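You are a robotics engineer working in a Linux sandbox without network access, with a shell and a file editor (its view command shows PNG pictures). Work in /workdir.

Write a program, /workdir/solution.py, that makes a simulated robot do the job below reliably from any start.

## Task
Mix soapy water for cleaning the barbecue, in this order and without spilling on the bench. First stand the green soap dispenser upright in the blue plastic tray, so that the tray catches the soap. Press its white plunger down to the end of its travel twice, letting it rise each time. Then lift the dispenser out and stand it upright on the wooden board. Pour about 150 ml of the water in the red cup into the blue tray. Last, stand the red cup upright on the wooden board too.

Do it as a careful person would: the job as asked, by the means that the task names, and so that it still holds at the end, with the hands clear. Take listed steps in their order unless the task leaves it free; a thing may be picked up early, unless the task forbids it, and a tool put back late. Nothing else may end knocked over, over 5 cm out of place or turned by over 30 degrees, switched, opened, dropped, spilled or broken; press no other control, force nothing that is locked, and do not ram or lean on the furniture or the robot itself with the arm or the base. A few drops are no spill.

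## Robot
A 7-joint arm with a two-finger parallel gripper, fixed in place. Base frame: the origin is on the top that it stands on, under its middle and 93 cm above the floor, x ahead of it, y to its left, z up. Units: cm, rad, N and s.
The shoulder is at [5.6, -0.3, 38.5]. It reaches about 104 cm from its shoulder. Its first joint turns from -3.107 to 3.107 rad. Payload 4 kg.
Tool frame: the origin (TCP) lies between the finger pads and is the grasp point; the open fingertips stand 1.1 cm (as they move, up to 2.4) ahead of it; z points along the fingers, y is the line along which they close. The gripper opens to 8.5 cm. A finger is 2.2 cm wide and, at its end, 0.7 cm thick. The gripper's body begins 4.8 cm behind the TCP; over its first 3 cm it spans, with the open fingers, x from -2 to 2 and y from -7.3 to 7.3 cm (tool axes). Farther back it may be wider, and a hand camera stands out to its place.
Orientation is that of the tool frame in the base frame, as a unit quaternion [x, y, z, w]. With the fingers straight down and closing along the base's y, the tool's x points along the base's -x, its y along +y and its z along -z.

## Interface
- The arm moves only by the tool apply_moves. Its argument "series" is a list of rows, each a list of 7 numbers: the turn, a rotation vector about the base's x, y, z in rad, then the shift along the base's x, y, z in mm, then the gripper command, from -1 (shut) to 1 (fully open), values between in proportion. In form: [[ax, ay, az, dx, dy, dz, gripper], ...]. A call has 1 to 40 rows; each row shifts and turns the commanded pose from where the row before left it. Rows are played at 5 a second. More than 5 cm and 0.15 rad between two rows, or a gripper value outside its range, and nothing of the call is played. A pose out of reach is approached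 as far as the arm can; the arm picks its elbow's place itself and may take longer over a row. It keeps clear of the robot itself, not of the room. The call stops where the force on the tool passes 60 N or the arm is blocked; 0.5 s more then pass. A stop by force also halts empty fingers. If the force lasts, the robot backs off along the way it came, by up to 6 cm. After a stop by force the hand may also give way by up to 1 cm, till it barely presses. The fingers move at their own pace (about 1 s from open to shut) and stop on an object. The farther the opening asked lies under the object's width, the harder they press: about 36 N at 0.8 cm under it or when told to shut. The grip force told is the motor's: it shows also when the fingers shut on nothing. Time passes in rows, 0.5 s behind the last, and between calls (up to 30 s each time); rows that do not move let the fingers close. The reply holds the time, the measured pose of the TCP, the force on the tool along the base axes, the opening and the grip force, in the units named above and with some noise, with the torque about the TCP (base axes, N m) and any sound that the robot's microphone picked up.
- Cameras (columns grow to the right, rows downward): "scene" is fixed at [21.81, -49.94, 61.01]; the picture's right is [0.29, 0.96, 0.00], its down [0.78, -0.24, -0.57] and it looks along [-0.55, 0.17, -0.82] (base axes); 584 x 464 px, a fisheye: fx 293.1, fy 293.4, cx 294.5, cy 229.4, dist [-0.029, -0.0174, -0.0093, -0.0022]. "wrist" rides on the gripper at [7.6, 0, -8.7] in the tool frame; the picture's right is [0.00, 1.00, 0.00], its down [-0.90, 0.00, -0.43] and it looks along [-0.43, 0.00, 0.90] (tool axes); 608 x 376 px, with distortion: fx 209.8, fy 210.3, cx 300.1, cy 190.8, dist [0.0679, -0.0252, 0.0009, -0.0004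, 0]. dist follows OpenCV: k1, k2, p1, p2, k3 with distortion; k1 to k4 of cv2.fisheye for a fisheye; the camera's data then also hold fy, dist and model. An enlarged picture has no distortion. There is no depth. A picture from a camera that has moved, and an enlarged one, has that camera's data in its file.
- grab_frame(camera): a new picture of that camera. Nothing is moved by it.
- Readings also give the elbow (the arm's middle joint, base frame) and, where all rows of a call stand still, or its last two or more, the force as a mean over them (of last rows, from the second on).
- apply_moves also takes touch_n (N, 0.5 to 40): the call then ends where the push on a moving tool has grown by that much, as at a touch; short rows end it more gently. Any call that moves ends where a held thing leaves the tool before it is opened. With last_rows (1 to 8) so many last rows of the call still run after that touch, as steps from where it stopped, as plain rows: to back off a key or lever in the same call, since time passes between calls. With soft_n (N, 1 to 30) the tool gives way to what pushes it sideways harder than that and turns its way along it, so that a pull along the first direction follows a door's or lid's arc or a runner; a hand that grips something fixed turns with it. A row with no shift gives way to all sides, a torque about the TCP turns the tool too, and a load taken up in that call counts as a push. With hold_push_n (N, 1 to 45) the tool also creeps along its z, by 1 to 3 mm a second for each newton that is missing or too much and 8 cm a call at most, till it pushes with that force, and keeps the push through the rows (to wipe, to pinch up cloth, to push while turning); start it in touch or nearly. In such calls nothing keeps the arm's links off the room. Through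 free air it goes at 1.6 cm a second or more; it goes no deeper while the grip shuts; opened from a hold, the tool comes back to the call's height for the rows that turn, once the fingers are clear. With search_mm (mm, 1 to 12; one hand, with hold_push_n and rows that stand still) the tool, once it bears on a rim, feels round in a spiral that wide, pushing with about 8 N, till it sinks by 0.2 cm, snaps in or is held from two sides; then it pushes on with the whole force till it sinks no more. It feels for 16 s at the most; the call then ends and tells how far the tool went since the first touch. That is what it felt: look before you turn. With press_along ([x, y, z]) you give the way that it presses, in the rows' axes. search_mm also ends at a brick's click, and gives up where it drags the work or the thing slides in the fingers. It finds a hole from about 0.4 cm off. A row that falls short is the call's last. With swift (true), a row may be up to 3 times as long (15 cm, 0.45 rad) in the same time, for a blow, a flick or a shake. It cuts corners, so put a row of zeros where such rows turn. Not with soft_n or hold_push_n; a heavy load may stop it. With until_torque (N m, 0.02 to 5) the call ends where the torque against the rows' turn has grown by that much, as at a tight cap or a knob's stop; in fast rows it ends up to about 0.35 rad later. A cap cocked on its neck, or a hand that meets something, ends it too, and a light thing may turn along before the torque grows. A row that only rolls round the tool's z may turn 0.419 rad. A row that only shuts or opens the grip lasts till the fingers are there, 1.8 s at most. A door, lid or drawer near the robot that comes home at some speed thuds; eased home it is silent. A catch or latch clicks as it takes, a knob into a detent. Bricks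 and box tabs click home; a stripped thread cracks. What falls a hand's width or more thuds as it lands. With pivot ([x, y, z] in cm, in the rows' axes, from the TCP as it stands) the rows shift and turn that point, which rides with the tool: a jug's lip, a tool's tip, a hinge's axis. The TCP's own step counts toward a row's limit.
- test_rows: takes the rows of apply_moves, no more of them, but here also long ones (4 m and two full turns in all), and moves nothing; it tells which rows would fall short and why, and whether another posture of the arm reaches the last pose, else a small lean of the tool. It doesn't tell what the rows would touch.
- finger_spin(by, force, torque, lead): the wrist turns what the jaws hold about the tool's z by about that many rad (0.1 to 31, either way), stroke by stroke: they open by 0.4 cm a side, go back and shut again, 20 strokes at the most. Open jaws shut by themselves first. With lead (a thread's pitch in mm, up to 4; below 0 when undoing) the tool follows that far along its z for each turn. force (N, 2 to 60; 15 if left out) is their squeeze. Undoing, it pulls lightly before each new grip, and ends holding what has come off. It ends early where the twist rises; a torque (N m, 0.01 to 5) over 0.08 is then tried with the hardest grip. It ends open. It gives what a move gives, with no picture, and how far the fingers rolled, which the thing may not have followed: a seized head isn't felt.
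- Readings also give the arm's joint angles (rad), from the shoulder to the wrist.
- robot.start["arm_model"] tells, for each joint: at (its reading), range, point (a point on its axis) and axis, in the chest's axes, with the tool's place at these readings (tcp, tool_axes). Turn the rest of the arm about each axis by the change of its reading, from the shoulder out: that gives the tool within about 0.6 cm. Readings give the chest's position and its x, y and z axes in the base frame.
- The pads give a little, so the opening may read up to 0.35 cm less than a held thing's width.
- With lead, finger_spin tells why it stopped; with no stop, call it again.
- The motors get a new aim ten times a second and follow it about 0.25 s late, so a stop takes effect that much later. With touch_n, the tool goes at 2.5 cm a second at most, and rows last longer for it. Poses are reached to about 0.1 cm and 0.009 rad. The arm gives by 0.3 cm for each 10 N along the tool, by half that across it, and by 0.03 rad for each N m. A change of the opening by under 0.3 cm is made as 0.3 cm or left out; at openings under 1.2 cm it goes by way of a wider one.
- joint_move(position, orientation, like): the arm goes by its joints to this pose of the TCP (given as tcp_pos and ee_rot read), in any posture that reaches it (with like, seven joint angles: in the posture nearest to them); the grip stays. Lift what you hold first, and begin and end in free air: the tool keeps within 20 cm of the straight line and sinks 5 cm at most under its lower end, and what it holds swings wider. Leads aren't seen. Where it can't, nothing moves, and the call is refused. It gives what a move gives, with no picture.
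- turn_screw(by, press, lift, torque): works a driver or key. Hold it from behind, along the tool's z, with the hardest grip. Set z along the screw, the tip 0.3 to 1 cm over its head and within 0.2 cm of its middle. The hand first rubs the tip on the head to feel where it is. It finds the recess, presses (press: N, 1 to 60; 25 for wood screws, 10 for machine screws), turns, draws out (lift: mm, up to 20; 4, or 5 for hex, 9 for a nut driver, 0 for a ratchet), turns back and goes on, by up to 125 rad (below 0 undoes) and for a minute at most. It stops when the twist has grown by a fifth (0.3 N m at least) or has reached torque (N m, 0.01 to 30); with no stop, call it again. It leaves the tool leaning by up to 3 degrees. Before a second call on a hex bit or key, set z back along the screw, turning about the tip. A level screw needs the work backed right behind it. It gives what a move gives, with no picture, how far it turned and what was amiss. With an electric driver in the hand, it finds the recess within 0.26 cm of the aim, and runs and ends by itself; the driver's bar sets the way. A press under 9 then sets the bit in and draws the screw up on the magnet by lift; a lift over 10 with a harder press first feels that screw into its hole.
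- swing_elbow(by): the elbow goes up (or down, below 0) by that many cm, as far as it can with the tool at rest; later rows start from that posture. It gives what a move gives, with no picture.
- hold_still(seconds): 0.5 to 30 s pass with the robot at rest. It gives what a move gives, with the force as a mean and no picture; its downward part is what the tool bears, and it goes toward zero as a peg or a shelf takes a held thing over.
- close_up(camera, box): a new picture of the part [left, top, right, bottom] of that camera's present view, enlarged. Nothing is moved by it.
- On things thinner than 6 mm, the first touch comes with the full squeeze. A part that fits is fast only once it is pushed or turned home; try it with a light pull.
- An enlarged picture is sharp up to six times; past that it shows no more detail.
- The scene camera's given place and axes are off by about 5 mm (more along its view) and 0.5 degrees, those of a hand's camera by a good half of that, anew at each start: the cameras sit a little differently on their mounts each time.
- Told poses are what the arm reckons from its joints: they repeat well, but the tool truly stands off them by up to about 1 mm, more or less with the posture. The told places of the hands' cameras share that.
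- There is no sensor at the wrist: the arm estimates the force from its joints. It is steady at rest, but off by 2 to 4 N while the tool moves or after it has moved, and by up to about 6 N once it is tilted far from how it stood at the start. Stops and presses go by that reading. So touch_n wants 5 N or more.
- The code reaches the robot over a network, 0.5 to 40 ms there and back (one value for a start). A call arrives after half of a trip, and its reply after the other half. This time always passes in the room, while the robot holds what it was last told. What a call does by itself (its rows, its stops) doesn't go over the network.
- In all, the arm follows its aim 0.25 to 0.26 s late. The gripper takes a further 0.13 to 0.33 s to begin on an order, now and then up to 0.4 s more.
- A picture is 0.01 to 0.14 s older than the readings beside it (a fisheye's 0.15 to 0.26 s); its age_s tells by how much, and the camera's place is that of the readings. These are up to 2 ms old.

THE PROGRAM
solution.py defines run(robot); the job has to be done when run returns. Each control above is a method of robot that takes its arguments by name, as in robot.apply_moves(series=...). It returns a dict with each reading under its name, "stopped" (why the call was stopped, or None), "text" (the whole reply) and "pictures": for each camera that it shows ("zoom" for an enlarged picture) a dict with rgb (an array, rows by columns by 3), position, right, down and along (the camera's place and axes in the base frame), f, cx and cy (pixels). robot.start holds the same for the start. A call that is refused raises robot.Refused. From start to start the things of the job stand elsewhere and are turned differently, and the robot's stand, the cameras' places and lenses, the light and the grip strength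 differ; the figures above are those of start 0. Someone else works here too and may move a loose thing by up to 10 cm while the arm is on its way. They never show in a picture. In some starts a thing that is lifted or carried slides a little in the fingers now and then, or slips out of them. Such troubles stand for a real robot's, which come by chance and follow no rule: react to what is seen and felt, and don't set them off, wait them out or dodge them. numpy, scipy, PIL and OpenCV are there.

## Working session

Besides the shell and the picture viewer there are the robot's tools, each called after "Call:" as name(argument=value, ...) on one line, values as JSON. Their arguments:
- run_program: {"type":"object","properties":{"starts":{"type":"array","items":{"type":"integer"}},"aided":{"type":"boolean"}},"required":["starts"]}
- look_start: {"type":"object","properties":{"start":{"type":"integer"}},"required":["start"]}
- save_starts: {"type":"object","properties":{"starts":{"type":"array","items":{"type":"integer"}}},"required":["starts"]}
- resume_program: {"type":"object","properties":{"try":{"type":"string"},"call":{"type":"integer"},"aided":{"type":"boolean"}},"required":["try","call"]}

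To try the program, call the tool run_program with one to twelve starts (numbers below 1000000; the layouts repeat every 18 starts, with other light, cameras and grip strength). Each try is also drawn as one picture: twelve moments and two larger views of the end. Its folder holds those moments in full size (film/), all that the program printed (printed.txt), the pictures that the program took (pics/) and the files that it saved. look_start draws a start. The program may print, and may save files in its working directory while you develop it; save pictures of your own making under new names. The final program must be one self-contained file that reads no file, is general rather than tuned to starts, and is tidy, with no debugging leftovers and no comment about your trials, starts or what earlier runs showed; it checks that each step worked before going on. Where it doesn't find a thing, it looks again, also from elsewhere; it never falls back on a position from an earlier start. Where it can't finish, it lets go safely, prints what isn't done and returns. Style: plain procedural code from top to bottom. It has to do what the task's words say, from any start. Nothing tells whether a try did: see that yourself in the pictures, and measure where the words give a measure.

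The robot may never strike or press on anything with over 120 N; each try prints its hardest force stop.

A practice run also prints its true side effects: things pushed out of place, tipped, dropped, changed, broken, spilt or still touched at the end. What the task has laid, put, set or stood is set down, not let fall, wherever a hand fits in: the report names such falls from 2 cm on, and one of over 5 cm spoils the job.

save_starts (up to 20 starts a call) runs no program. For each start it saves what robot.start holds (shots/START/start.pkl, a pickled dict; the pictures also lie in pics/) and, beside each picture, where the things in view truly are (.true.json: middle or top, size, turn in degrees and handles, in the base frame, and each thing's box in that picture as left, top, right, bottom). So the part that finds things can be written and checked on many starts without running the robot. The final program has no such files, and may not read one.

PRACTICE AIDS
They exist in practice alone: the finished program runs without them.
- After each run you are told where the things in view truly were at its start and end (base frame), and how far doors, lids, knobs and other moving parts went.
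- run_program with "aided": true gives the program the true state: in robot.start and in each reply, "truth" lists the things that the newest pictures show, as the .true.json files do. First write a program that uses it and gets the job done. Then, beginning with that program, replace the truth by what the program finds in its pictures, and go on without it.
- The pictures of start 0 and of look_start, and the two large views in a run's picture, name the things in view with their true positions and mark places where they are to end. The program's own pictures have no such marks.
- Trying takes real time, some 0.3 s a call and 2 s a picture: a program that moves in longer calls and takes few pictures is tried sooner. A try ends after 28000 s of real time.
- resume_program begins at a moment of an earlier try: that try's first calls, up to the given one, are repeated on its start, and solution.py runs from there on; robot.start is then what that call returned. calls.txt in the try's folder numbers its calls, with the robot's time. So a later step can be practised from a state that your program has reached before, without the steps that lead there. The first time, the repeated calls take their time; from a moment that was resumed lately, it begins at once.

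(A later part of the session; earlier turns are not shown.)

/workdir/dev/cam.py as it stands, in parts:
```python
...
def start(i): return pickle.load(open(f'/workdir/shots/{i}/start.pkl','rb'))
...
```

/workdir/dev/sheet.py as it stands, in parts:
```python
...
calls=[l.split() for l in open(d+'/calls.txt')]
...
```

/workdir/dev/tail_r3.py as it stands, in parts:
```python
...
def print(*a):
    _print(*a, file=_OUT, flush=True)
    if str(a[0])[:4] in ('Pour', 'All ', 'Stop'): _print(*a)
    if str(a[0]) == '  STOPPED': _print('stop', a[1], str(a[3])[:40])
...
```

```bash
cd /workdir && sed -n 1,420p solution.py
```

```text
"""Mix soapy water: dispenser into the tray, two pumps, dispenser onto the board,
150 ml from the cup into the tray, cup onto the board.  Units: cm, rad, N, ml.

The state of the work is kept in one dict, `job`.  The place of a thing is
[x, y, z of its foot, turn]; the dispenser's turn is the direction of its spout.
"""
import cv2
import numpy as np
from scipy.spatial.distance import cdist
from scipy.spatial.transform import Rotation

UP = np.array([0.0, 0.0, 1.0])
AROUND = np.array([(np.cos(a), np.sin(a), 0.0) for a in np.radians(np.arange(3.75, 360, 7.5))])
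POUR_ML = 150.0

# Shapes, as slices: height, half length, half width, radius of the corners.
SHAPES = {
    "bench": [(0.0, 82.5, 25.0, 0.5)],
    "board": [(0.0, 18.0, 12.5, 1.0), (2.2, 18.0, 12.5, 1.0)],
    "tray": [(0.0, 9.7, 6.6, 1.5), (5.05, 10.8, 7.8, 1.9), (5.8, 10.8, 7.8, 1.9)],
    "dispenser": [(0.0, 3.6, 3.6, 3.6), (0.6, 3.7, 3.7, 3.7), (9.9, 3.7, 3.7, 3.7), (12.3, 1.8, 1.8, 1.8)],
    "cup": [(0.0, 2.8, 2.8, 2.8), (10.0, 3.7, 3.7, 3.7)],
    "bottle": [(8.5, 3.4, 2.3, 2.3), (11.0, 3.95, 2.3, 2.3), (13.5, 3.5, 2.2, 2.2), (19.0, 1.3, 1.3, 1.3)],
}
# Near its foot a glossy thing takes on the colour of what it stands on; between these heights it does not.
CLEAR_HEIGHTS = {"tray": (4.5, 7.0), "dispenser": (4.0, 11.6), "cup": (3.0, 11.0), "bottle": (9.2, 18.7)}
TURN_STEPS = {"bench": 1.5, "board": 6, "tray": 6, "bottle": 30}  # degrees between the turns that are tried
PLUNGER_TOP, PLUNGER_RADIUS, PLUNGER_TRAVEL = 17.6, 1.6, 1.3
SPOUT_LENGTH, SPOUT_HEIGHT = 8.3, 16.8
BALANCE = 6.0  # the height of the dispenser's middle
CUP_HEIGHT, CUP_MOUTH = 10.0, 3.56
CUP_INSIDE = ([0.4, CUP_HEIGHT], [2.71, CUP_MOUTH])  # heights and radii
OVER_THE_LIP = 17.0  # ml that stand higher than the lip when the flow stops
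MOST_TILT = 1.45

# What the arm keeps clear of, as upright blocks: offset along the turn, half length, half width, radius, height.
BLOCKS = {
    "bench": [(0.0, 82.5, 25.0, 0.5, 0.3)],
    "unknown": [(0.0, 82.5, 25.0, 0.5, 23.5)],
    "board": [(0.0, 18.0, 12.5, 1.0, 2.5)],
    "tray": [(0.0, 11.1, 8.1, 1.9, 5.9)],
    "dispenser": [(0.0, 4.4, 4.4, 4.4, 12.0), (3.5, 5.8, 2.2, 2.2, 18.2)],
    "cup": [(0.0, 4.3, 4.3, 4.3, 10.5)],
    "bottle": [(0.0, 5.0, 5.0, 5.0, 23.5)],
}
# The robot's own plate, column and mast, and the blind spot behind the mast:
# x, y, turn, half length, half width, radius, height.
STAND = [(0.0, 4.5, 0.0, 11.5, 17.5, 1.0, 10.5), (6.0, 0.0, 0.0, 7.0, 7.0, 7.0, 45.0),
         (-6.5, 17.0, 0.0, 4.0, 4.0, 4.0, 95.0), (-17.0, 12.0, 0.0, 7.0, 9.0, 6.0, 23.5)]
# The hand as balls in the tool frame: x, y, z, radius.
HAND = np.array([(0, 4.6, 0, 1.2), (0, -4.6, 0, 1.2), (0, 5.2, -3, 1.7), (0, -5.2, -3, 1.7), (0, 5.2, -6.3, 2.2),
                 (0, -5.2, -6.3, 2.2), (0, 0, -11.5, 4.1), (0, 0, -15.5, 4.2), (0, 0, -20, 4.4), (0, 0, -25.5, 4.6),
                 (8.1, 0, -10, 2.0), (5.3, 0, -11.5, 1.2), (6, 2.6, -15.6, 2.3), (6, -2.6, -15.6, 2.3),
                 (-4, 0, -10.2, 2.6)])
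PAD = ([-0.98, 0.98], [4.25, 5.03], [-2.5, 1.04])  # an open finger's end, as bounds in x, y and z
FINGERTIP = np.array([-1.1, 0.0, 2.3])  # the lower edge of the shut fingers' ends
# A carried thing as balls in its own frame.
LOADS = {
    "dispenser": [(2, 0, 2, 2.4), (-2, 0, 2, 2.4), (0, 2, 2, 2.4), (0, -2, 2, 2.4), (0, 0, 7.5, 4.3), (0, 0, 12.5, 2.4),
                  (0, 0, 16.4, 2.0), (2.8, 0, 16.7, 1.3), (5.2, 0, 16.7, 1.3), (7.6, 0, 16.3, 1.5)],
    "cup": [(0, 0, 2.5, 3.6), (0, 0, 8.5, 4.2)],
}
# Joint angles between which straight moves keep the arm's posture.
EASY_LOW = np.array([-2.85, -2.0, -2.7, 0.17, -2.7, -1.85, -2.7])
EASY_HIGH = np.array([2.15, 2.0, 2.7, 2.35, 2.7, 1.85, 2.7])
WEIGHTS = {None: 0.0, "dispenser": 5.5, "cup": 2.8}
MOST_TORQUE = 34.3  # N m that the shoulder lifts
BLOCKED = 50.0  # the cost from which a posture or a path is not used

CAMERA = np.array([7.6, 0.0, -8.7])  # the hand camera in the tool frame
CAMERA_ALONG, CAMERA_DOWN = np.array([-0.43, 0.0, 0.9]), np.array([-0.9, 0.0, -0.43])
# The least quality of fit at which a thing counts as seen.
SEEN = {"tray": 0.55, "board": 0.2, "dispenser": 0.38, "cup": 0.48, "bottle": 0.3}

HEADINGS = np.radians(np.arange(0, 360, 10.0))
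GRIP_DIPS = {"dispenser": np.radians([17, 22, 27, 33, 42, 48]), "cup": np.radians([16, 23, 30, 38])}
GRIP_HEIGHT = {"dispenser": 7.6, "cup": 7.2}
GRIP_WIDTH = {"dispenser": 7.45, "cup": 7.05}
LEAST_WIDTH = {"dispenser": 6.9, "cup": 5.8}  # at a smaller opening the thing is no longer in the fingers
GRIP_SHORT = 0.3  # the TCP stays this far short of a thing's axis
STAND_OFF = 12.0
# For each support: the height at which things stand on it, and how far they are lifted to clear it.
SUPPORTS = {"tray": (0.4, 8.5), "board": (2.2, 4.5), "bench": (0.0, 5.5)}
OPEN, SHUT = 1.0, -1.0


# ---------------------------------------------------------------- geometry

def spin(axis, angle):
    """Rotation matrices about one unit axis."""
    cross = np.cross(np.eye(3), axis)
    angle = np.asarray(angle, float)[..., None, None]
    return np.eye(3) + np.sin(angle) * cross + (1 - np.cos(angle)) * (cross @ cross)


def level(heading):
    """Level unit vectors."""
    return np.stack([np.cos(heading), np.sin(heading), np.zeros_like(heading)], -1)


def facing(heading, dip):
    """Tool axes: the fingers point along the heading and dip below level, the camera is on top."""
    return spin(UP, heading) @ spin([0, 1, 0], dip) @ np.array([[0.0, 0, 1], [0, -1, 0], [1, 0, 0]])


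def wrapped(angle):
    return (angle + np.pi) % (2 * np.pi) - np.pi


def ramp(x, low, high):
    return np.clip((x - low) / (high - low), 0, 1)


def combinations(*values):
    """Every combination of the given values, as one flat array for each."""
    return [grid.ravel() for grid in np.meshgrid(*values, indexing="ij")]


def local(place, points):
    """Points in the frame of a thing."""
    return (points - place[:3]) @ spin(UP, place[3])


def outside(x, y, length, width, radius):
    """Signed distance from a rounded rectangle with the given half sides."""
    x, y = np.abs(x) - length + radius, np.abs(y) - width + radius
    return np.hypot(np.maximum(x, 0), np.maximum(y, 0)) + np.minimum(np.maximum(x, y), 0) - radius


# ---------------------------------------------------------------- the arm's joints

def arm_model(start):
    model, chest = start["arm_model"], np.array(start["chest position"])
    axis = np.array(model["axis"], float)
    tool = Rotation.from_matrix(np.array(model["tool_axes"]).T).as_matrix()
    return {"at": np.array(model["at"]), "range": np.array(model["range"]), "point": model["point"] + chest,
            "axis": axis / np.linalg.norm(axis, axis=1, keepdims=True), "tcp": model["tcp"] + chest, "tool": tool}


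def chain(arm, q):
    """The joints' points and axes, the TCP and the tool axes for arrays of joint angles."""
    turn, shift = np.tile(np.eye(3), q.shape[:-1] + (1, 1)), np.zeros(q.shape[:-1] + (3,))
    points, axes = [], []
    for i in range(7):
        points.append(turn @ arm["point"][i] + shift)
        axes.append(turn @ arm["axis"][i])
        turn = turn @ spin(arm["axis"][i], q[..., i] - arm["at"][i])
        shift = points[i] - turn @ arm["point"][i]
    return np.stack(points, -2), np.stack(axes, -2), turn @ arm["tcp"] + shift, turn @ arm["tool"]


def least_motion(effects, miss):
    """The smallest joint motion that makes up a miss, from each joint's effect on it."""
    square = effects.swapaxes(-1, -2) @ effects + 1e-5 * np.eye(miss.shape[-1])
    return (effects @ np.linalg.solve(square, miss[..., None]))[..., 0]


def follow(arm, q, tcp, tool, rounds):
    """Joint angles after a short straight move to a pose, and whether the pose is reached."""
    for _ in range(rounds):
        points, axes, at, held = chain(arm, q)
        miss = np.concatenate([(tcp - at) / 100, np.cross(held, tool, axis=-2).sum(-1) / 2], -1)
        effects = np.concatenate([np.cross(axes, at[..., None, :] - points) / 100, axes], -1)
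        q = q + np.clip(least_motion(effects, miss), -0.4, 0.4)
    return q, np.abs(miss).max(-1) < 0.003


def postures(arm, tcp, tool):
    """Rough joint angles for each pose, with the elbow swung to either side and the wrist bent either way."""
    shoulder, elbow, wrist = arm["point"][1::2]
    upper, fore, hand = (np.linalg.norm(v) for v in (elbow - shoulder, wrist - elbow, arm["tcp"] - wrist))
    q3, side = combinations([-1.3, -0.9, -0.45, 0, 0.45, 0.9, 1.3], [-1, 1])
    x, y, z = (tcp - hand * tool[:, :, 2] - (arm["point"][0] * [1, 1, 0] + shoulder * UP)).T[:, :, None]
    q4 = np.arccos(np.clip((x * x + y * y + z * z - upper ** 2 - fore ** 2) / (2 * upper * fore), -1, 0.995))
    a, b, c = fore * np.sin(q4) * np.cos(q3), -fore * np.sin(q4) * np.sin(q3), upper + fore * np.cos(q4)
    q2 = np.arccos(np.clip(z / np.hypot(a, c), -1, 1)) - np.arctan2(a, c)
    q1 = wrapped(np.arctan2(y, x) - np.arctan2(b, a * np.cos(q2) + c * np.sin(q2)))
    forearm = spin(UP, q1) @ spin([0, 1, 0], q2) @ spin(UP, -q3) @ spin([0, 1, 0], q4)
    rest = forearm.swapaxes(-1, -2) @ tool[:, None] * [-1, -1, 1]
    q5 = -np.arctan2(side * rest[..., 1, 2], side * rest[..., 0, 2])
    q6 = side * np.arccos(np.clip(rest[..., 2, 2], -1, 1))
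    q7 = -np.arctan2(side * rest[..., 2, 1], -side * rest[..., 2, 0])
    return np.stack(np.broadcast_arrays(q1, q2, q3, q4, q5, q6, q7), -1)


def kept_upright(arm, q, up, height):
    """The nearest joint angles at which the tool-frame vector `up` points up and the TCP is at a height."""
    for _ in range(5):
        points, axes, tcp, tool = chain(arm, q)
        effects = np.append(axes[..., :2], np.cross(axes, tcp[..., None, :] - points)[..., 2:] / 50, -1)
        miss = np.append(np.cross(tool @ up, UP)[..., :2], (height - tcp[..., 2:]) / 50, -1)
        q = q + np.clip(least_motion(effects, miss), -0.5, 0.5)
    return q


def shoulder_torque(arm, q, name):
    """The torque on the shoulder from the weight of the arm and of a thing in the hand."""
    points, axes, tcp, _ = chain(arm, q)
    masses = ((18.2, points[..., 3, :]), (20.1, points[..., 5, :]), (10.5 + WEIGHTS[name], tcp))
    levers = sum(weight * (place - points[..., 1, :]) for weight, place in masses)
    return np.abs(np.cross(levers, axes[..., 1, :])[..., 2]) / 100


# ---------------------------------------------------------------- keeping clear

def arm_balls(job, q):
    """Centres and radii of balls round the upper arm (the first five), forearm, hand and load."""
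    points, axes, tcp, tool = chain(job["arm"], q)
    shoulder, elbow, wrist = points[..., 1, :], points[..., 3, :], points[..., 5, :]
    links = [shoulder + s * (elbow - shoulder) for s in (0.35, 0.55, 0.75)]
    links += [elbow + s * axes[..., 3, :] for s in (-3.2, 3.2)]
    links += [elbow + s * (wrist - elbow) for s in (0.25, 0.5, 0.75)]
    links += [wrist + s * axes[..., 5, :] for s in (-2.6, 2.6)]
    hand, held = HAND, job["held"]
    if held:
        load = np.array(LOADS[held["name"]])
        hand = np.vstack([HAND, np.column_stack([held["foot"] + load[:, :3] @ held["axes"].T, load[:, 3]])])
    centres = np.concatenate([np.stack(links, -2), tcp[..., None, :] + hand[:, :3] @ tool.swapaxes(-1, -2)], -2)
    return centres, np.concatenate([[5.0] * 5, [4.6] * 3, [4.4] * 2, hand[:, 3]])


def bench_axes(job, points):
    """How far points lie along the bench and outward from its middle line, away from the robot, and from the nets.

    The nets hang above the bench's outer edge; with the robot on the middle line, either edge may be that one.
    """
    along, across, z = np.moveaxis(local(job["things"]["bench"], points), -1, 0)
    robot_across = local(job["things"]["bench"], job["arm"]["point"][0])[1]
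    outward = np.abs(across) if abs(robot_across) < 5 else -np.sign(robot_across) * across
    return along, outward, outside(outward - 22.5, z - 167, 4.5, 100, 2)


def crowding(job, q, handled=None):
    """Costs of how near the arm comes to each thing but the handled one, to its own stand and to the room."""
    centres, radii = arm_balls(dict(job, held=None) if handled else job, q)
    x, y, z = np.moveaxis(centres.astype(np.float32), -1, 0)
    radii = radii.astype(np.float32)
    blocks = [(*(place[:2] + offset * level(place[3])[:2]), place[3], length, width, radius, place[2] + height)
              for name, place in job["things"].items() if name != handled
              for offset, length, width, radius, height in BLOCKS[name]]
    gaps = []
    for number, block in enumerate(STAND + blocks):
        bx, by, turn, length, width, radius, top = map(float, block)
        cos, sin = float(np.cos(turn)), float(np.sin(turn))
        side = outside((x - bx) * cos + (y - by) * sin, (y - by) * cos - (x - bx) * sin, length, width, radius)
        gap = outside(np.maximum(side, -20) + 20, np.maximum(z - top, -20) + 20, 20, 20, 0) - radii
        gaps.append(gap[..., 5 if number < 2 else 0:].min(-1))
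    apart = np.linalg.norm(centres[..., :3, None, :] - centres[..., None, 10:, :], axis=-1)
    gaps.append((apart - radii[10:]).min((-1, -2)) - 5.5)
    # Furniture stands at the bench's ends and corners.
    along, outward, from_nets = bench_axes(job, centres)
    for room in (82.0 - np.abs(along), 93.0 - z, from_nets,
                 outside(np.hypot(np.abs(along) - 85, outward - 52), np.maximum(z, 0), 24, 30, 10)):
        gaps.append((room - radii).min(-1))
    gaps = np.stack(gaps, -1)
    overhang = ramp((np.abs(outward) + radii).max(-1, keepdims=True), 28, 60)
    return np.append(ramp(gaps, 5, 0) ** 2 + BLOCKED * (gaps < 0) - 10 * np.minimum(gaps, 0), overhang, -1)


def strain(job, q, name):
    """Cost of bearing a thing so far out that the shoulder can hardly lift it."""
    over = shoulder_torque(job["arm"], q, name) - MOST_TORQUE
    return ramp(over, -3, 0) ** 2 + 8 * np.maximum(over, 0)


def awkwardness(q):
    """Cost of joints near their ends and of a swung elbow."""
    room = np.minimum(q - EASY_LOW, EASY_HIGH - q)
    return (ramp(room, 0.35, 0) ** 2 + BLOCKED * (room < 0)).sum(-1) + 0.3 * np.abs(q[..., 2])


def sorted_ways(ways, count):
    order = np.argsort(ways["cost"])[:min(count, np.sum(ways["cost"] < BLOCKED))]
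    return {key: values[order] for key, values in ways.items()}


def stances(job, tcp, tool, extra, handled=None, **labels):
    """Ways to run tracks of poses (track, step, ...) by straight moves, the cheapest first.

    Each way has its cost, its joint angles at the first pose, and its track's poses and labels.
    """
    tool = np.broadcast_to(tool, tcp.shape[:2] + (3, 3))
    borne = job["held"]["name"] if job["held"] else handled
    rough = postures(job["arm"], tcp[:, 0], tool[:, 0])
    usable = ((rough > EASY_LOW - 0.15) & (rough < EASY_HIGH + 0.15)).all(-1) & (extra < BLOCKED)[:, None]
    track, kind = np.nonzero(usable)
    first = q = rough[track, kind]
    cost = np.zeros(len(q))
    for step in range(tcp.shape[1]):
        before = q
        q, reached = follow(job["arm"], q, tcp[track, step], tool[track, step], 4 if step == 0 else 3)
        first, jump = (q, 0.0) if step == 0 else (first, np.abs(q - before).max(-1))
        cost = np.maximum(cost, awkwardness(q) + crowding(job, q, handled).sum(-1) + strain(job, q, borne)
                          + 2 * ramp(jump, 0.3, 0.6))
        keep = reached & (cost < BLOCKED) & (jump < 0.6)
        track, first, q, cost = track[keep], first[keep], q[keep], cost[keep]
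    ways = {key: values[track] for key, values in dict(labels, tcp=tcp, tool=tool).items()}
    return sorted_ways(dict(ways, cost=cost + extra[track], q=first), 4000)


def chained(ways, later):
    """Ways made dearer by the cheapest later way with the same grip, and by the joints' motion to it."""
    ways = sorted_ways(ways, 1200)
    onward = later["cost"] + 0.6 * cdist(ways["q"], later["q"])
    for key in {"dip", "turn"} & set(ways) & set(later):
        onward += BLOCKED * (ways[key][:, None] != later[key])
    return sorted_ways(dict(ways, cost=ways["cost"] + onward.min(1, initial=BLOCKED)), 1200)


def unsafe_to_carry(job, tcp):
    """Cost of holding a thing high, or elsewhere than over the free bench."""
    edge = outside(*np.moveaxis(local(job["things"]["bench"], tcp), -1, 0)[:2], *SHAPES["bench"][0][1:])
    plate = outside(tcp[..., 0] - STAND[0][0], tcp[..., 1] - STAND[0][1], *STAND[0][3:6])
    return 3 * ramp(edge, -7, 3) ** 2 + 2 * ramp(plate, 7, 0) ** 2 + 4 * ramp(tcp[..., 2], 13, 33)


def judged_paths(job, goals, bends):
    """Joint-space paths from the present posture to goals, their faults and their costs.

    `bends` holds waves for the seven joints and for the height of a load; an upright load stays upright.
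    """
    arm, held, steps = job["arm"], job["held"], np.linspace(0, 1, 33)[:, None]
    waves = np.sin(np.pi * steps * [1, 2, 3]) @ bends
    paths = job["q"] + steps * (goals[:, None] - job["q"]) + waves[..., :7]
    if held and held["upright"]:
        rise = chain(arm, goals)[2][:, None, 2:] - job["tcp"][2]
        paths = kept_upright(arm, paths, held["axes"][:, 2], job["tcp"][2] + steps * rise + 12 * waves[..., 7:])
    paths[:, 0], paths[:, -1] = job["q"], goals
    near = np.append(crowding(job, paths), strain(job, paths, held and held["name"])[..., None], -1)
    if held:
        _, _, tcp, tool = chain(arm, paths)
        leaning = BLOCKED * ramp(np.linalg.norm(tool @ held["axes"][:, 2] - UP, axis=-1), 0.06, 0.12)
        near = np.append(near, np.stack([unsafe_to_carry(job, tcp), leaning * held["upright"]], -1), -1)
    # Nearness that the path begins or ends with is no fault of the path, as long as it fades.
    near = np.maximum(near - near[:, :1] * ramp(steps, 0.5, 0.1) - near[:, -1:] * ramp(steps, 0.5, 0.9), 0).sum(-1)
    beyond = np.maximum(arm["range"][:, 0] + 0.04 - paths, paths - arm["range"][:, 1] + 0.04)[:, 2:]
    hops = np.linalg.norm(np.diff(paths, axis=1), axis=-1)
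    faults = near.max(1) + 4 * near.mean(1) + (BLOCKED * (beyond > 0) + 50 * np.maximum(beyond, 0)).max((1, 2))
    faults += BLOCKED * ramp(hops.max(1), 0.4, 0.6)
    return paths, faults, faults + (0.6 if held else 0.3) * hops.sum(1)


def route(job, goal):
    """The best path to a goal that a search among bent paths finds, and its faults."""
    mean, spread = np.zeros((3, 8)), np.outer([0.45, 0.2, 0.1], np.ones(8))
    best, best_faults, best_cost = None, np.inf, np.inf
    for attempt in range(14):
        bends = mean + spread * job["dice"].standard_normal((110, 3, 8)) if attempt else mean[None]
        paths, faults, cost = judged_paths(job, goal[None], bends)
        order = np.argsort(cost)
        if cost[order[0]] < best_cost:
            best, best_faults, best_cost = paths[order[0]], faults[order[0]], cost[order[0]]
        if best_faults < 0.3 and attempt not in (1, 2, 3):
            break
        if attempt:
            mean, spread = bends[order[:12]].mean(0), 0.5 * spread + 0.6 * bends[order[:12]].std(0)
    return best, best_faults


# ---------------------------------------------------------------- pictures

def project(view, points):
    """Pixel places of points, and whether they lie in the picture."""
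    offset = points - view["position"]
    x, y, z = offset @ view["right"], offset @ view["down"], offset @ view["along"]
    k = view.get("dist", np.zeros(4))
    if view.get("model") == "fisheye":
        radius = np.hypot(x, y) + 1e-9
        angle = np.arctan2(radius, z)
        scale = angle * np.polyval([*k[3::-1], 1], angle ** 2) / radius
        x, y, inside = x * scale, y * scale, angle < 1.03
    else:
        x, y = x / np.maximum(z, 0.1), y / np.maximum(z, 0.1)
        square = x * x + y * y
        scale, inside = 1 + k[0] * square + k[1] * square ** 2, (z > 0.5) & (square < 3)
        x, y = (x * scale + 2 * k[2] * x * y + k[3] * (square + 2 * x * x),
                y * scale + 2 * k[3] * x * y + k[2] * (square + 2 * y * y))
    u, v = view["cx"] + view["f"] * x, view["cy"] + view.get("fy", view["f"]) * y
    rows, columns = view["rgb"].shape[:2]
    return u, v, inside & (u > 0) & (u < columns - 1) & (v > 0) & (v < rows - 1)


def in_sight(view, points):
    """Whether points lie in the picture with no part of the robot before them."""
    rays = points - view["position"]
    length = np.linalg.norm(rays, axis=-1, keepdims=True)
    centres, radii = view["balls"]
    centres = centres - view["position"]
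    along = rays / length @ centres.T
    hidden = (along > 0) & (along < length) & ((centres ** 2).sum(1) - along ** 2 < radii ** 2)
    return project(view, points)[2] & ~hidden.any(-1)


def likeness(view, name):
    """How well each pixel's colour fits a thing, from 0 to 1."""
    if name not in view["maps"]:
        smooth = cv2.GaussianBlur(view["rgb"].astype(np.float32) / 255, (0, 0), 0.6)
        hue, colour, light = cv2.split(cv2.cvtColor(smooth, cv2.COLOR_RGB2HSV))
        hue = np.where(hue > 300, hue - 360, hue)
        if name == "tray":
            fit = ramp(np.abs(hue - 232), 40, 25) * ramp(colour, 0.2, 0.5)
        elif name in ("cup", "bottle"):
            fit = ramp(np.abs(hue + 5), 34, 20) * ramp(colour, 0.15, 0.45)
        elif name == "dispenser":
            fit = ramp(np.abs(hue - 132), 68, 36) * ramp(colour, 0.1, 0.22) * ramp(light, 0.2, 0.32)
            # In full sun its green is cut off at the top of the scale, and only a slight lack of red is left.
            red, green, blue = cv2.split(smooth)
            sunlit = ramp(green, 0.93, 0.98) * ramp(green - red, 0.02, 0.07) * ramp(green - blue, -0.06, -0.02)
            fit = np.maximum(fit, sunlit)
        elif name == "board":
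            fit = ramp(hue + 68 * colour, 84, 62) * ramp(hue, 14, 22) * ramp(colour, 0.18, 0.28)
        elif name == "bench":
            fit = ramp(np.abs(hue - 48), 22, 14) * ramp(colour, 0.26, 0.4) - 0.6 * ramp(colour, 0.28, 0.18)
            fit = fit * ramp(light, 0.2, 0.35)
        elif name == "water":
            fit = (smooth[..., 1] + smooth[..., 2]) / (2 * smooth[..., 0] + 0.01)
        elif name == "white":
            fit = ramp(colour, 0.35, 0.1) * ramp(light, 0.25, 0.45)
        else:
            fit = -np.log(light + 0.05) / 2
```

```bash
cd /workdir && cp solution.py dev/final_d.py && python -m pyflakes solution.py 2>&1 | head; python -c "import ast;ast.parse(open('solution.py').read())" && md5sum solution.py
```

```text
python3.13: No module named pyflakes
195aaa1bcc99067be0b36091c4b9bf62  solution.py
```

Call:
run_program(starts=[1068,1069,1070,1071,1072,1073,1074,1075,1076,1077,1078,1079])

```text
start 1068: the program ran to its end; ended at 283 s after 182 calls; force stops 0; side effects: none; picture: runs/046_start1068/film.png
truly, at the start (base frame, cm): dish soap dispenser middle [5.7, -24.3, 6.6], turned -68.0 degrees; blue plastic tray middle [8.9, -42.6, 2.8], turned 11.0 degrees; dish soap pump middle [4.6, -24.8, 16.5], slid to -0.0 (shut 0.0, open 1.3); wooden board middle [11.0, -84.4, 1.1], turned -150.0 degrees; plastic cup middle [33.7, 1.1, 5.0], turned -74.0 degrees
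truly, at the end (base frame, cm): dish soap dispenser middle [20.7, -78.1, 8.8], turned -14.0 degrees; blue plastic tray middle [8.9, -42.6, 2.8], turned 11.0 degrees; dish soap pump middle [20.4, -79.3, 18.7], slid to -0.0 (shut 0.0, open 1.3); wooden board middle [11.0, -84.4, 1.1], turned -150.0 degrees; plastic cup middle [6.4, -87.2, 7.2], turned 137.0 degrees
truly, parts that move: dish soap pump slides from 0 (shut) to 13 (open) mm: -0 at the start, -0 to 13 on the way, -0 at the end; top bench drawer slides from 0 (shut) to 330 (open) mm: 0 at the start, 0 to 0 on the way, 0 at the end; left grill knob turns from 0 (shut) to 180 (open) degrees: 0 at the start, 0 to 0 on the way, 0 at the end
Poured about 153 of 209 ml.
All steps are done.

start 1069: the program ran to its end; ended at 329 s after 217 calls; force stops 0; side effects: none; picture: runs/046_start1069/film.png
truly, at the start (base frame, cm): dish soap dispenser middle [1.9, 49.2, 6.6], turned 119.0 degrees; blue plastic tray middle [28.1, 13.7, 2.8], turned 132.0 degrees; dish soap pump middle [3.0, 49.8, 16.5], slid to -0.0 (shut 0.0, open 1.3); wooden board middle [17.3, -35.9, 1.1], turned 167.0 degrees; plastic cup middle [21.1, 44.0, 5.0], turned -91.0 degrees
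truly, at the end (base frame, cm): dish soap dispenser middle [6.7, -33.8, 8.8], turned -66.0 degrees; blue plastic tray middle [28.1, 13.7, 2.8], turned 132.0 degrees; dish soap pump middle [5.6, -34.3, 18.7], slid to -0.0 (shut 0.0, open 1.3); wooden board middle [17.3, -35.9, 1.1], turned 167.0 degrees; plastic cup middle [22.5, -37.2, 7.2], turned -52.0 degrees
truly, parts that move: dish soap pump slides from 0 (shut) to 13 (open) mm: -0 at the start, -0 to 13 on the way, -0 at the end
Poured about 153 of 204 ml.
All steps are done.

start 1070: the program ran to its end; ended at 326 s after 212 calls; force stops 0; side effects: none; picture: runs/046_start1070/film.png
truly, at the start (base frame, cm): dish soap dispenser middle [26.9, 21.1, 6.6], turned 90.0 degrees; blue plastic tray middle [45.9, 25.1, 2.8], turned 134.0 degrees; dish soap pump middle [28.1, 21.1, 16.5], slid to -0.0 (shut 0.0, open 1.3); wooden board middle [84.1, 22.6, 1.1], turned 34.0 degrees; plastic cup middle [23.9, 32.3, 5.0], turned -36.0 degrees
truly, at the end (base frame, cm): dish soap dispenser middle [78.6, 12.4, 8.8], turned 59.0 degrees; blue plastic tray middle [45.9, 25.1, 2.8], turned 134.0 degrees; dish soap pump middle [79.6, 11.7, 18.7], slid to -0.0 (shut 0.0, open 1.3); wooden board middle [84.1, 22.6, 1.1], turned 34.0 degrees; plastic cup middle [88.5, 25.7, 7.2], turned 149.0 degrees
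truly, parts that move: dish soap pump slides from 0 (shut) to 13 (open) mm: -0 at the start, -0 to 13 on the way, -0 at the end; top bench drawer slides from 0 (shut) to 330 (open) mm: 0 at the start, 0 to 0 on the way, 0 at the end
Poured about 157 of 201 ml.
All steps are done.

start 1071: the program ran to its end; ended at 369 s after 232 calls; force stops 0; side effects: none; picture: runs/046_start1071/film.png
truly, at the start (base frame, cm): dish soap dispenser middle [0.6, 33.3, 6.6], turned 52.0 degrees; blue plastic tray middle [28.0, 19.1, 2.8], turned -100.0 degrees; dish soap pump middle [1.6, 32.5, 16.5], slid to -0.0 (shut 0.0, open 1.3); wooden board middle [21.2, -37.8, 1.1], turned 70.0 degrees; plastic cup middle [14.9, 49.5, 5.0], turned 111.0 degrees
truly, at the end (base frame, cm): dish soap dispenser middle [24.9, -27.5, 8.8], turned -62.0 degrees; blue plastic tray middle [28.0, 19.1, 2.8], turned -100.0 degrees; dish soap pump middle [23.8, -28.0, 18.7], slid to -0.0 (shut 0.0, open 1.3); wooden board middle [21.2, -37.8, 1.1], turned 70.0 degrees; plastic cup middle [17.5, -49.3, 7.2], turned -159.0 degrees
truly, parts that move: dish soap pump slides from 0 (shut) to 13 (open) mm: -0 at the start, -0 to 13 on the way, -0 at the end; left grill knob turns from 0 (shut) to 180 (open) degrees: 0 at the start, 0 to 0 on the way, 0 at the end
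Poured about 150 of 201 ml.
All steps are done.

start 1072: the program ran to its end; ended at 318 s after 219 calls; force stops 0; side effects: none; picture: runs/046_start1072/film.png
truly, at the start (base frame, cm): dish soap dispenser middle [47.9, 0.1, 6.6], turned 166.0 degrees; blue plastic tray middle [49.1, 24.6, 2.8], turned 89.0 degrees; dish soap pump middle [48.2, 1.3, 16.5], slid to -0.0 (shut 0.0, open 1.3); wooden board middle [82.8, 11.6, 1.1], turned 140.0 degrees; plastic cup middle [32.8, 29.9, 5.0], turned -69.0 degrees
truly, at the end (base frame, cm): dish soap dispenser middle [73.8, 18.7, 8.8], turned 119.0 degrees; blue plastic tray middle [49.1, 24.6, 2.8], turned 89.0 degrees; dish soap pump middle [74.9, 19.3, 18.7], slid to -0.0 (shut 0.0, open 1.3); wooden board middle [82.8, 11.6, 1.1], turned 140.0 degrees; plastic cup middle [87.1, 8.6, 7.2], turned -149.0 degrees
truly, parts that move: dish soap pump slides from 0 (shut) to 13 (open) mm: -0 at the start, -0 to 13 on the way, -0 at the end; top bench drawer slides from 0 (shut) to 330 (open) mm: 0 at the start, 0 to 0 on the way, 0 at the end
Poured about 153 of 200 ml.
All steps are done.

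start 1073: the program ran to its end; ended at 452 s after 295 calls; force stops 0; side effects: none; picture: runs/046_start1073/film.png
truly, at the start (base frame, cm): dish soap dispenser middle [23.1, -19.7, 6.6], turned 83.0 degrees; blue plastic tray middle [52.3, -19.0, 2.8], turned 168.0 degrees; dish soap pump middle [24.3, -19.9, 16.5], slid to -0.0 (shut 0.0, open 1.3); wooden board middle [73.5, -58.2, 1.1], turned -108.0 degrees; plastic cup middle [37.2, 6.4, 5.0], turned 88.0 degrees
truly, at the end (base frame, cm): dish soap dispenser middle [66.7, -61.9, 8.8], turned -43.0 degrees; blue plastic tray middle [52.4, -18.9, 2.8], turned 167.0 degrees; dish soap pump middle [65.9, -62.9, 18.7], slid to -0.0 (shut 0.0, open 1.3); wooden board middle [73.5, -58.2, 1.1], turned -108.0 degrees; plastic cup middle [77.0, -47.6, 7.2], turned -73.0 degrees
truly, parts that move: dish soap pump slides from 0 (shut) to 13 (open) mm: -0 at the start, -0 to 13 on the way, -0 at the end
Poured about 152 of 201 ml.
All steps are done.

start 1074: the program ran to its end; ended at 340 s after 222 calls; force stops 0; side effects: none; picture: runs/046_start1074/film.png
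truly, at the start (base frame, cm): dish soap dispenser middle [98.8, 14.6, 6.6], turned 11.0 degrees; blue plastic tray middle [68.8, 10.6, 2.8], turned -91.0 degrees; dish soap pump middle [99.0, 13.4, 16.5], slid to -0.0 (shut 0.0, open 1.3); wooden board middle [34.0, -3.0, 1.1], turned 56.0 degrees; plastic cup middle [104.2, -9.8, 5.0], turned -20.0 degrees
truly, at the end (base frame, cm): dish soap dispenser middle [27.8, -12.4, 8.8], turned -95.0 degrees; blue plastic tray middle [68.8, 10.6, 2.8], turned -92.0 degrees; dish soap pump middle [26.5, -12.3, 18.7], slid to -0.0 (shut 0.0, open 1.3); wooden board middle [34.0, -3.0, 1.1], turned 56.0 degrees; plastic cup middle [37.1, 1.4, 7.2], turned -80.0 degrees
truly, parts that move: dish soap pump slides from 0 (shut) to 13 (open) mm: -0 at the start, -0 to 13 on the way, -0 at the end; top bench drawer slides from 0 (shut) to 330 (open) mm: 0 at the start, 0 to 0 on the way, 0 at the end
Poured about 154 of 207 ml.
All steps are done.

start 1075: the program ran to its end; ended at 357 s after 233 calls; force stops 0; side effects: none; picture: runs/046_start1075/film.png
truly, at the start (base frame, cm): dish soap dispenser middle [95.8, 15.3, 6.6], turned 31.0 degrees; blue plastic tray middle [76.9, 3.9, 2.8], turned 127.0 degrees; dish soap pump middle [96.4, 14.2, 16.5], slid to -0.0 (shut 0.0, open 1.3); wooden board middle [31.0, -1.1, 1.1], turned 108.0 degrees; plastic cup middle [99.4, -7.2, 5.0], turned 27.0 degrees
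truly, at the end (base frame, cm): dish soap dispenser middle [34.5, -11.9, 8.8], turned -35.0 degrees; blue plastic tray middle [77.0, 3.9, 2.8], turned 127.0 degrees; dish soap pump middle [33.8, -12.9, 18.7], slid to -0.0 (shut 0.0, open 1.3); wooden board middle [31.0, -1.1, 1.1], turned 108.0 degrees; plastic cup middle [28.2, 9.0, 7.2], turned -164.0 degrees
truly, parts that move: dish soap pump slides from 0 (shut) to 13 (open) mm: -0 at the start, -0 to 13 on the way, -0 at the end; top bench drawer slides from 0 (shut) to 330 (open) mm: 0 at the start, 0 to 0 on the way, 0 at the end
Poured about 160 of 198 ml.
All steps are done.

start 1076: the program ran to its end; ended at 318 s after 205 calls; force stops 0; side effects: none; picture: runs/046_start1076/film.png
truly, at the start (base frame, cm): dish soap dispenser middle [20.2, 34.2, 6.6], turned -167.0 degrees; blue plastic tray middle [28.9, 13.7, 2.8], turned -175.0 degrees; dish soap pump middle [19.9, 35.4, 16.5], slid to -0.0 (shut 0.0, open 1.3); wooden board middle [3.2, -36.3, 1.1], turned 111.0 degrees; plastic cup middle [18.5, 45.7, 5.0], turned 62.0 degrees
truly, at the end (base frame, cm): dish soap dispenser middle [7.0, -46.9, 8.8], turned 20.0 degrees; blue plastic tray middle [28.9, 13.7, 2.8], turned -175.0 degrees; dish soap pump middle [7.4, -48.0, 18.7], slid to -0.0 (shut 0.0, open 1.3); wooden board middle [3.2, -36.3, 1.1], turned 111.0 degrees; plastic cup middle [1.4, -31.8, 7.2], turned -147.0 degrees
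truly, parts that move: dish soap pump slides from 0 (shut) to 13 (open) mm: -0 at the start, -0 to 13 on the way, -0 at the end
Poured about 151 of 204 ml.
All steps are done.

start 1077: the program ran to its end; ended at 280 s after 181 calls; force stops 0; side effects: none; picture: runs/046_start1077/film.png
truly, at the start (base frame, cm): dish soap dispenser middle [58.3, 44.4, 6.6], turned 2.0 degrees; blue plastic tray middle [35.0, 43.9, 2.8], turned -141.0 degrees; dish soap pump middle [58.4, 43.1, 16.5], slid to -0.0 (shut 0.0, open 1.3); wooden board middle [35.5, 7.9, 1.1], turned -139.0 degrees; plastic cup middle [63.5, 55.7, 5.0], turned 73.0 degrees
truly, at the end (base frame, cm): dish soap dispenser middle [43.9, 15.1, 8.8], turned 109.0 degrees; blue plastic tray middle [35.0, 44.0, 2.8], turned -141.0 degrees; dish soap pump middle [45.1, 15.5, 18.7], slid to -0.0 (shut 0.0, open 1.3); wooden board middle [35.5, 7.9, 1.1], turned -139.0 degrees; plastic cup middle [27.7, 8.7, 7.2], turned -17.0 degrees
truly, parts that move: dish soap pump slides from 0 (shut) to 13 (open) mm: -0 at the start, -0 to 13 on the way, -0 at the end
Poured about 151 of 205 ml.
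All steps are done.

start 1078: the program ran to its end; ended at 326 s after 216 calls; force stops 0; side effects: none; picture: runs/046_start1078/film.png
truly, at the start (base frame, cm): dish soap dispenser middle [46.2, -18.0, 6.6], turned -17.0 degrees; blue plastic tray middle [49.9, -41.8, 2.8], turned 126.0 degrees; dish soap pump middle [45.8, -19.2, 16.5], slid to -0.0 (shut 0.0, open 1.3); wooden board middle [76.9, -69.3, 1.1], turned 161.0 degrees; plastic cup middle [25.7, -21.3, 5.0], turned -45.0 degrees
truly, at the end (base frame, cm): dish soap dispenser middle [73.6, -62.1, 8.8], turned 101.0 degrees; blue plastic tray middle [49.9, -41.8, 2.8], turned 126.0 degrees; dish soap pump middle [74.8, -61.9, 18.7], slid to -0.0 (shut 0.0, open 1.3); wooden board middle [76.9, -69.3, 1.1], turned 161.0 degrees; plastic cup middle [65.0, -70.9, 7.2], turned 85.0 degrees
truly, parts that move: dish soap pump slides from 0 (shut) to 13 (open) mm: -0 at the start, -0 to 13 on the way, -0 at the end; top bench drawer slides from 0 (shut) to 330 (open) mm: 0 at the start, 0 to 0 on the way, 0 at the end
Poured about 151 of 201 ml.
All steps are done.

start 1079: the program ran to its end; ended at 430 s after 276 calls; force stops 0; side effects: none; picture: runs/046_start1079/film.png
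truly, at the start (base frame, cm): dish soap dispenser middle [90.1, 2.2, 6.6], turned 119.0 degrees; blue plastic tray middle [55.3, 10.4, 2.8], turned -179.0 degrees; dish soap pump middle [91.2, 2.8, 16.5], slid to -0.0 (shut 0.0, open 1.3); wooden board middle [27.8, -10.5, 1.1], turned -80.0 degrees; plastic cup middle [95.5, -13.7, 5.0], turned 130.0 degrees
truly, at the end (base frame, cm): dish soap dispenser middle [26.1, 0.1, 8.8], turned 119.0 degrees; blue plastic tray middle [55.3, 10.4, 2.8], turned -179.0 degrees; dish soap pump middle [27.1, 0.7, 18.7], slid to -0.0 (shut 0.0, open 1.3); wooden board middle [27.8, -10.5, 1.1], turned -80.0 degrees; plastic cup middle [28.8, -16.0, 7.2], turned 27.0 degrees
truly, parts that move: dish soap pump slides from 0 (shut) to 13 (open) mm: -0 at the start, -0 to 13 on the way, -0 at the end
Poured about 151 of 202 ml.
All steps are done.
```

```bash
cd /workdir && cat > dev/rl.py <<'EOF'
import sys,re,glob,itertools
for d in sorted(glob.glob('runs/%s*'%sys.argv[1])):
    L=[l for l in open(d+'/calls.txt').read().splitlines() if l.strip()]
    if len(sys.argv)>2: print(L[:3])
    names=[]
    for l in L:
        m=re.search(r'(apply_moves|joint_move|grab_frame|close_up|hold_still|test_rows|swing_elbow)',l)
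        if m: names.append(m.group(1)[0])
    s=' '.join('%s%d'%(k,len(list(g))) for k,g in itertools.groupby(names))
    print(d[5:], len(names), 'lift-slip',len(re.findall(r'a1 g1 a5\b',s)),'carry',len(re.findall(r'j\d+ a2\b',s)))
    if len(names)>250: print('   ',s)
EOF
python dev/rl.py 046; head -5 runs/046_start1073/calls.txt; cat dev/sheet.py | head -40
```

```text
046_start1068 182 lift-slip 0 carry 0
046_start1069 216 lift-slip 0 carry 0
046_start1070 212 lift-slip 0 carry 0
046_start1071 231 lift-slip 0 carry 0
046_start1072 219 lift-slip 0 carry 0
046_start1073 295 lift-slip 0 carry 1
    j3 g1 j2 g1 j1 g1 j2 g1 j4 g1 j4 g1 j7 g1 a1 g1 a3 g2 j1 a2 j7 g1 j1 g1 j11 g3 j8 g1 j1 g1 j2 g1 j2 g1 j2 g1 j3 g1 j3 g1 j11 g1 j7 g1 j3 g1 a1 g1 a3 g2 j8 g2 a5 j12 g1 j1 g1 a2 h1 a6 h1 a1 h1 a7 h1 a2 j1 g1 j5 g1 a1 g1 a3 g3 j10 g1 j3 g1 j6 g2 j4 g2 a5 j2 g1 j5 g1 j3 g1 a1 g1 a3 g2 j7 g1 h1 g1 c1 a2 h1 a1 h1 g1 c1 g2 j6 g1 h1 g2 j7 g2 a5 j3 g1 j1 g1
046_start1074 221 lift-slip 0 carry 0
046_start1075 233 lift-slip 1 carry 0
046_start1076 205 lift-slip 0 carry 0
046_start1077 181 lift-slip 0 carry 0
046_start1078 216 lift-slip 0 carry 0
046_start1079 276 lift-slip 0 carry 1
    j13 g1 j4 g1 j5 g1 j1 g1 j1 g1 j3 g1 a3 j3 g1 j6 g1 j3 g1 j1 g1 j5 g1 a1 g1 a3 g2 j4 a2 j2 g1 j6 g1 j6 g1 j2 g1 j2 g1 a1 g1 a3 g3 j10 g2 j14 g2 a5 j11 g1 j1 g1 a2 h1 a7 h1 a1 h1 a7 h1 a2 j1 g1 j7 g1 a1 g1 a3 g2 j6 g2 a5 j5 g1 j6 g1 j3 g1 a1 g1 a3 g2 j11 g1 h1 g1 c1 a2 h1 a1 h1 g1 c1 g1 j11 g2 a5 j4 g1 j2 g1
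1 2.3 s joint_move
2 4.3 s joint_move
3 5.4 s joint_move
4 5.4 s grab_frame
5 7.5 s joint_move
import os,cv2,json,sys,numpy as np
run,a,b=sys.argv[1],float(sys.argv[2]),float(sys.argv[3])
d=f'/workdir/runs/{run}'
calls=[l.split() for l in open(d+'/calls.txt')]
g=[(int(c[0]),float(c[1])) for c in calls if c[3] in('grab_frame','close_up')]
fs=sorted(f for f in os.listdir(d+'/pics') if f.endswith('.png') and not f.startswith('000'))
ims=[]
for (n,t),f in zip(g,fs):
    if a<=t<=b:
        im=cv2.resize(cv2.imread(d+'/pics/'+f),(400,260)); cv2.putText(im,f'{n} {t:.0f}s {f[:3]}',(4,18),0,0.6,(0,0,255),2); ims.append(im)
ims=ims[:20]
while len(ims)%4: ims.append(0*ims[0])
cv2.imwrite('/workdir/dev/sheet.png',np.vstack([np.hstack(ims[i:i+4]) for i in range(0,len(ims),4)]))
```

View /workdir/runs/046_start1073/film.png

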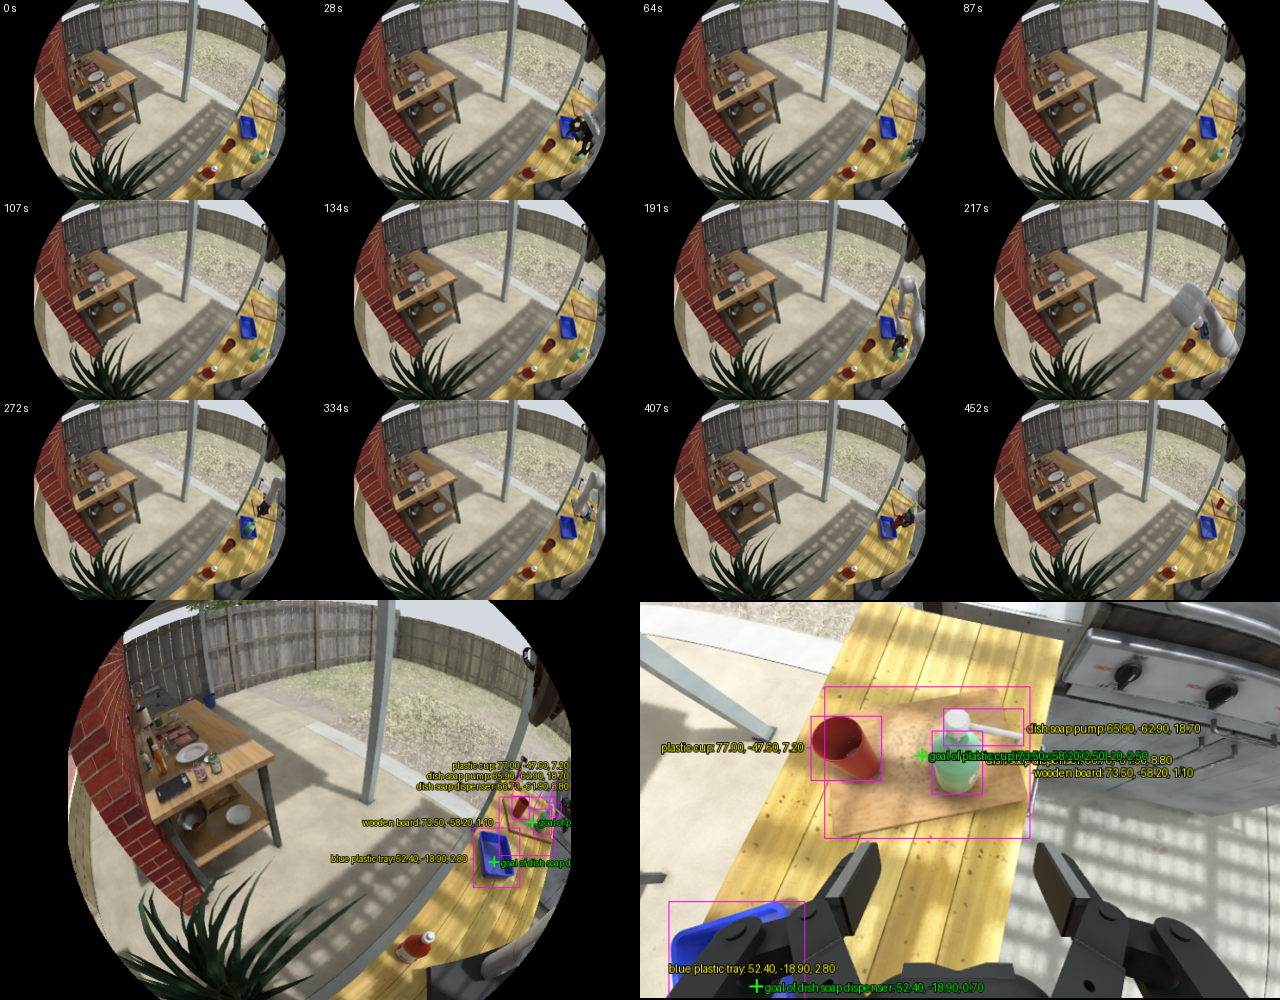

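View /workdir/runs/046_start1079/film.png

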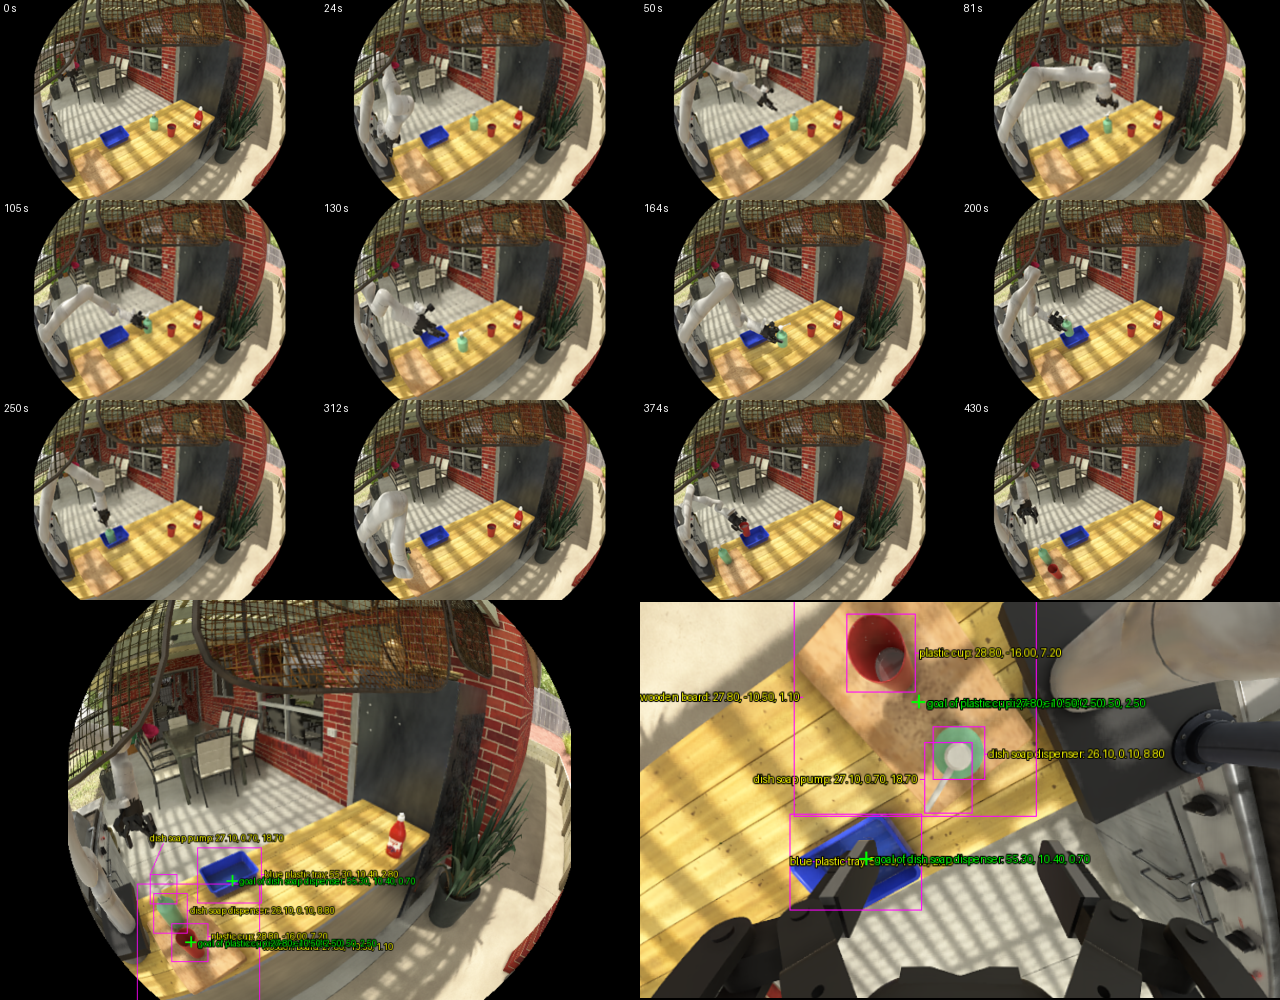

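```bash
cd /workdir && grep -n "grab_frame" runs/046_start1073/calls.txt | sed -n 7,24p | tr '\n' ';'; python dev/sheet.py 046_start1073 60 215; cp dev/sheet.png dev/s1073.png; python - <<'EOF'
import re
L=[l.split() for l in open('/workdir/runs/046_start1075/calls.txt')]
s=''.join(l[3][0] for l in L)
for m in re.finditer(r'[^a]agaaaaa[^a]',s): print('\n1075',L[m.start()],L[m.end()])
EOF
```

```text
30:30 47.2 s grab_frame;32:32 49.9 s grab_frame;36:36 57.1 s grab_frame;37:37 57.2 s grab_frame;48:48 76.1 s grab_frame;50:50 76.9 s grab_frame;62:62 98.0 s grab_frame;63:63 100.7 s grab_frame;64:64 100.7 s grab_frame;73:73 114.8 s grab_frame;75:75 116.8 s grab_frame;78:78 120.4 s grab_frame;81:81 124.2 s grab_frame;84:84 127.4 s grab_frame;88:88 137.3 s grab_frame;92:92 141.8 s grab_frame;104:104 162.7 s grab_frame;112:112 178.0 s grab_frame;
1075 ['103', '153.9', 's', 'grab_frame'] ['112', '171.4', 's', 'joint_move']
```

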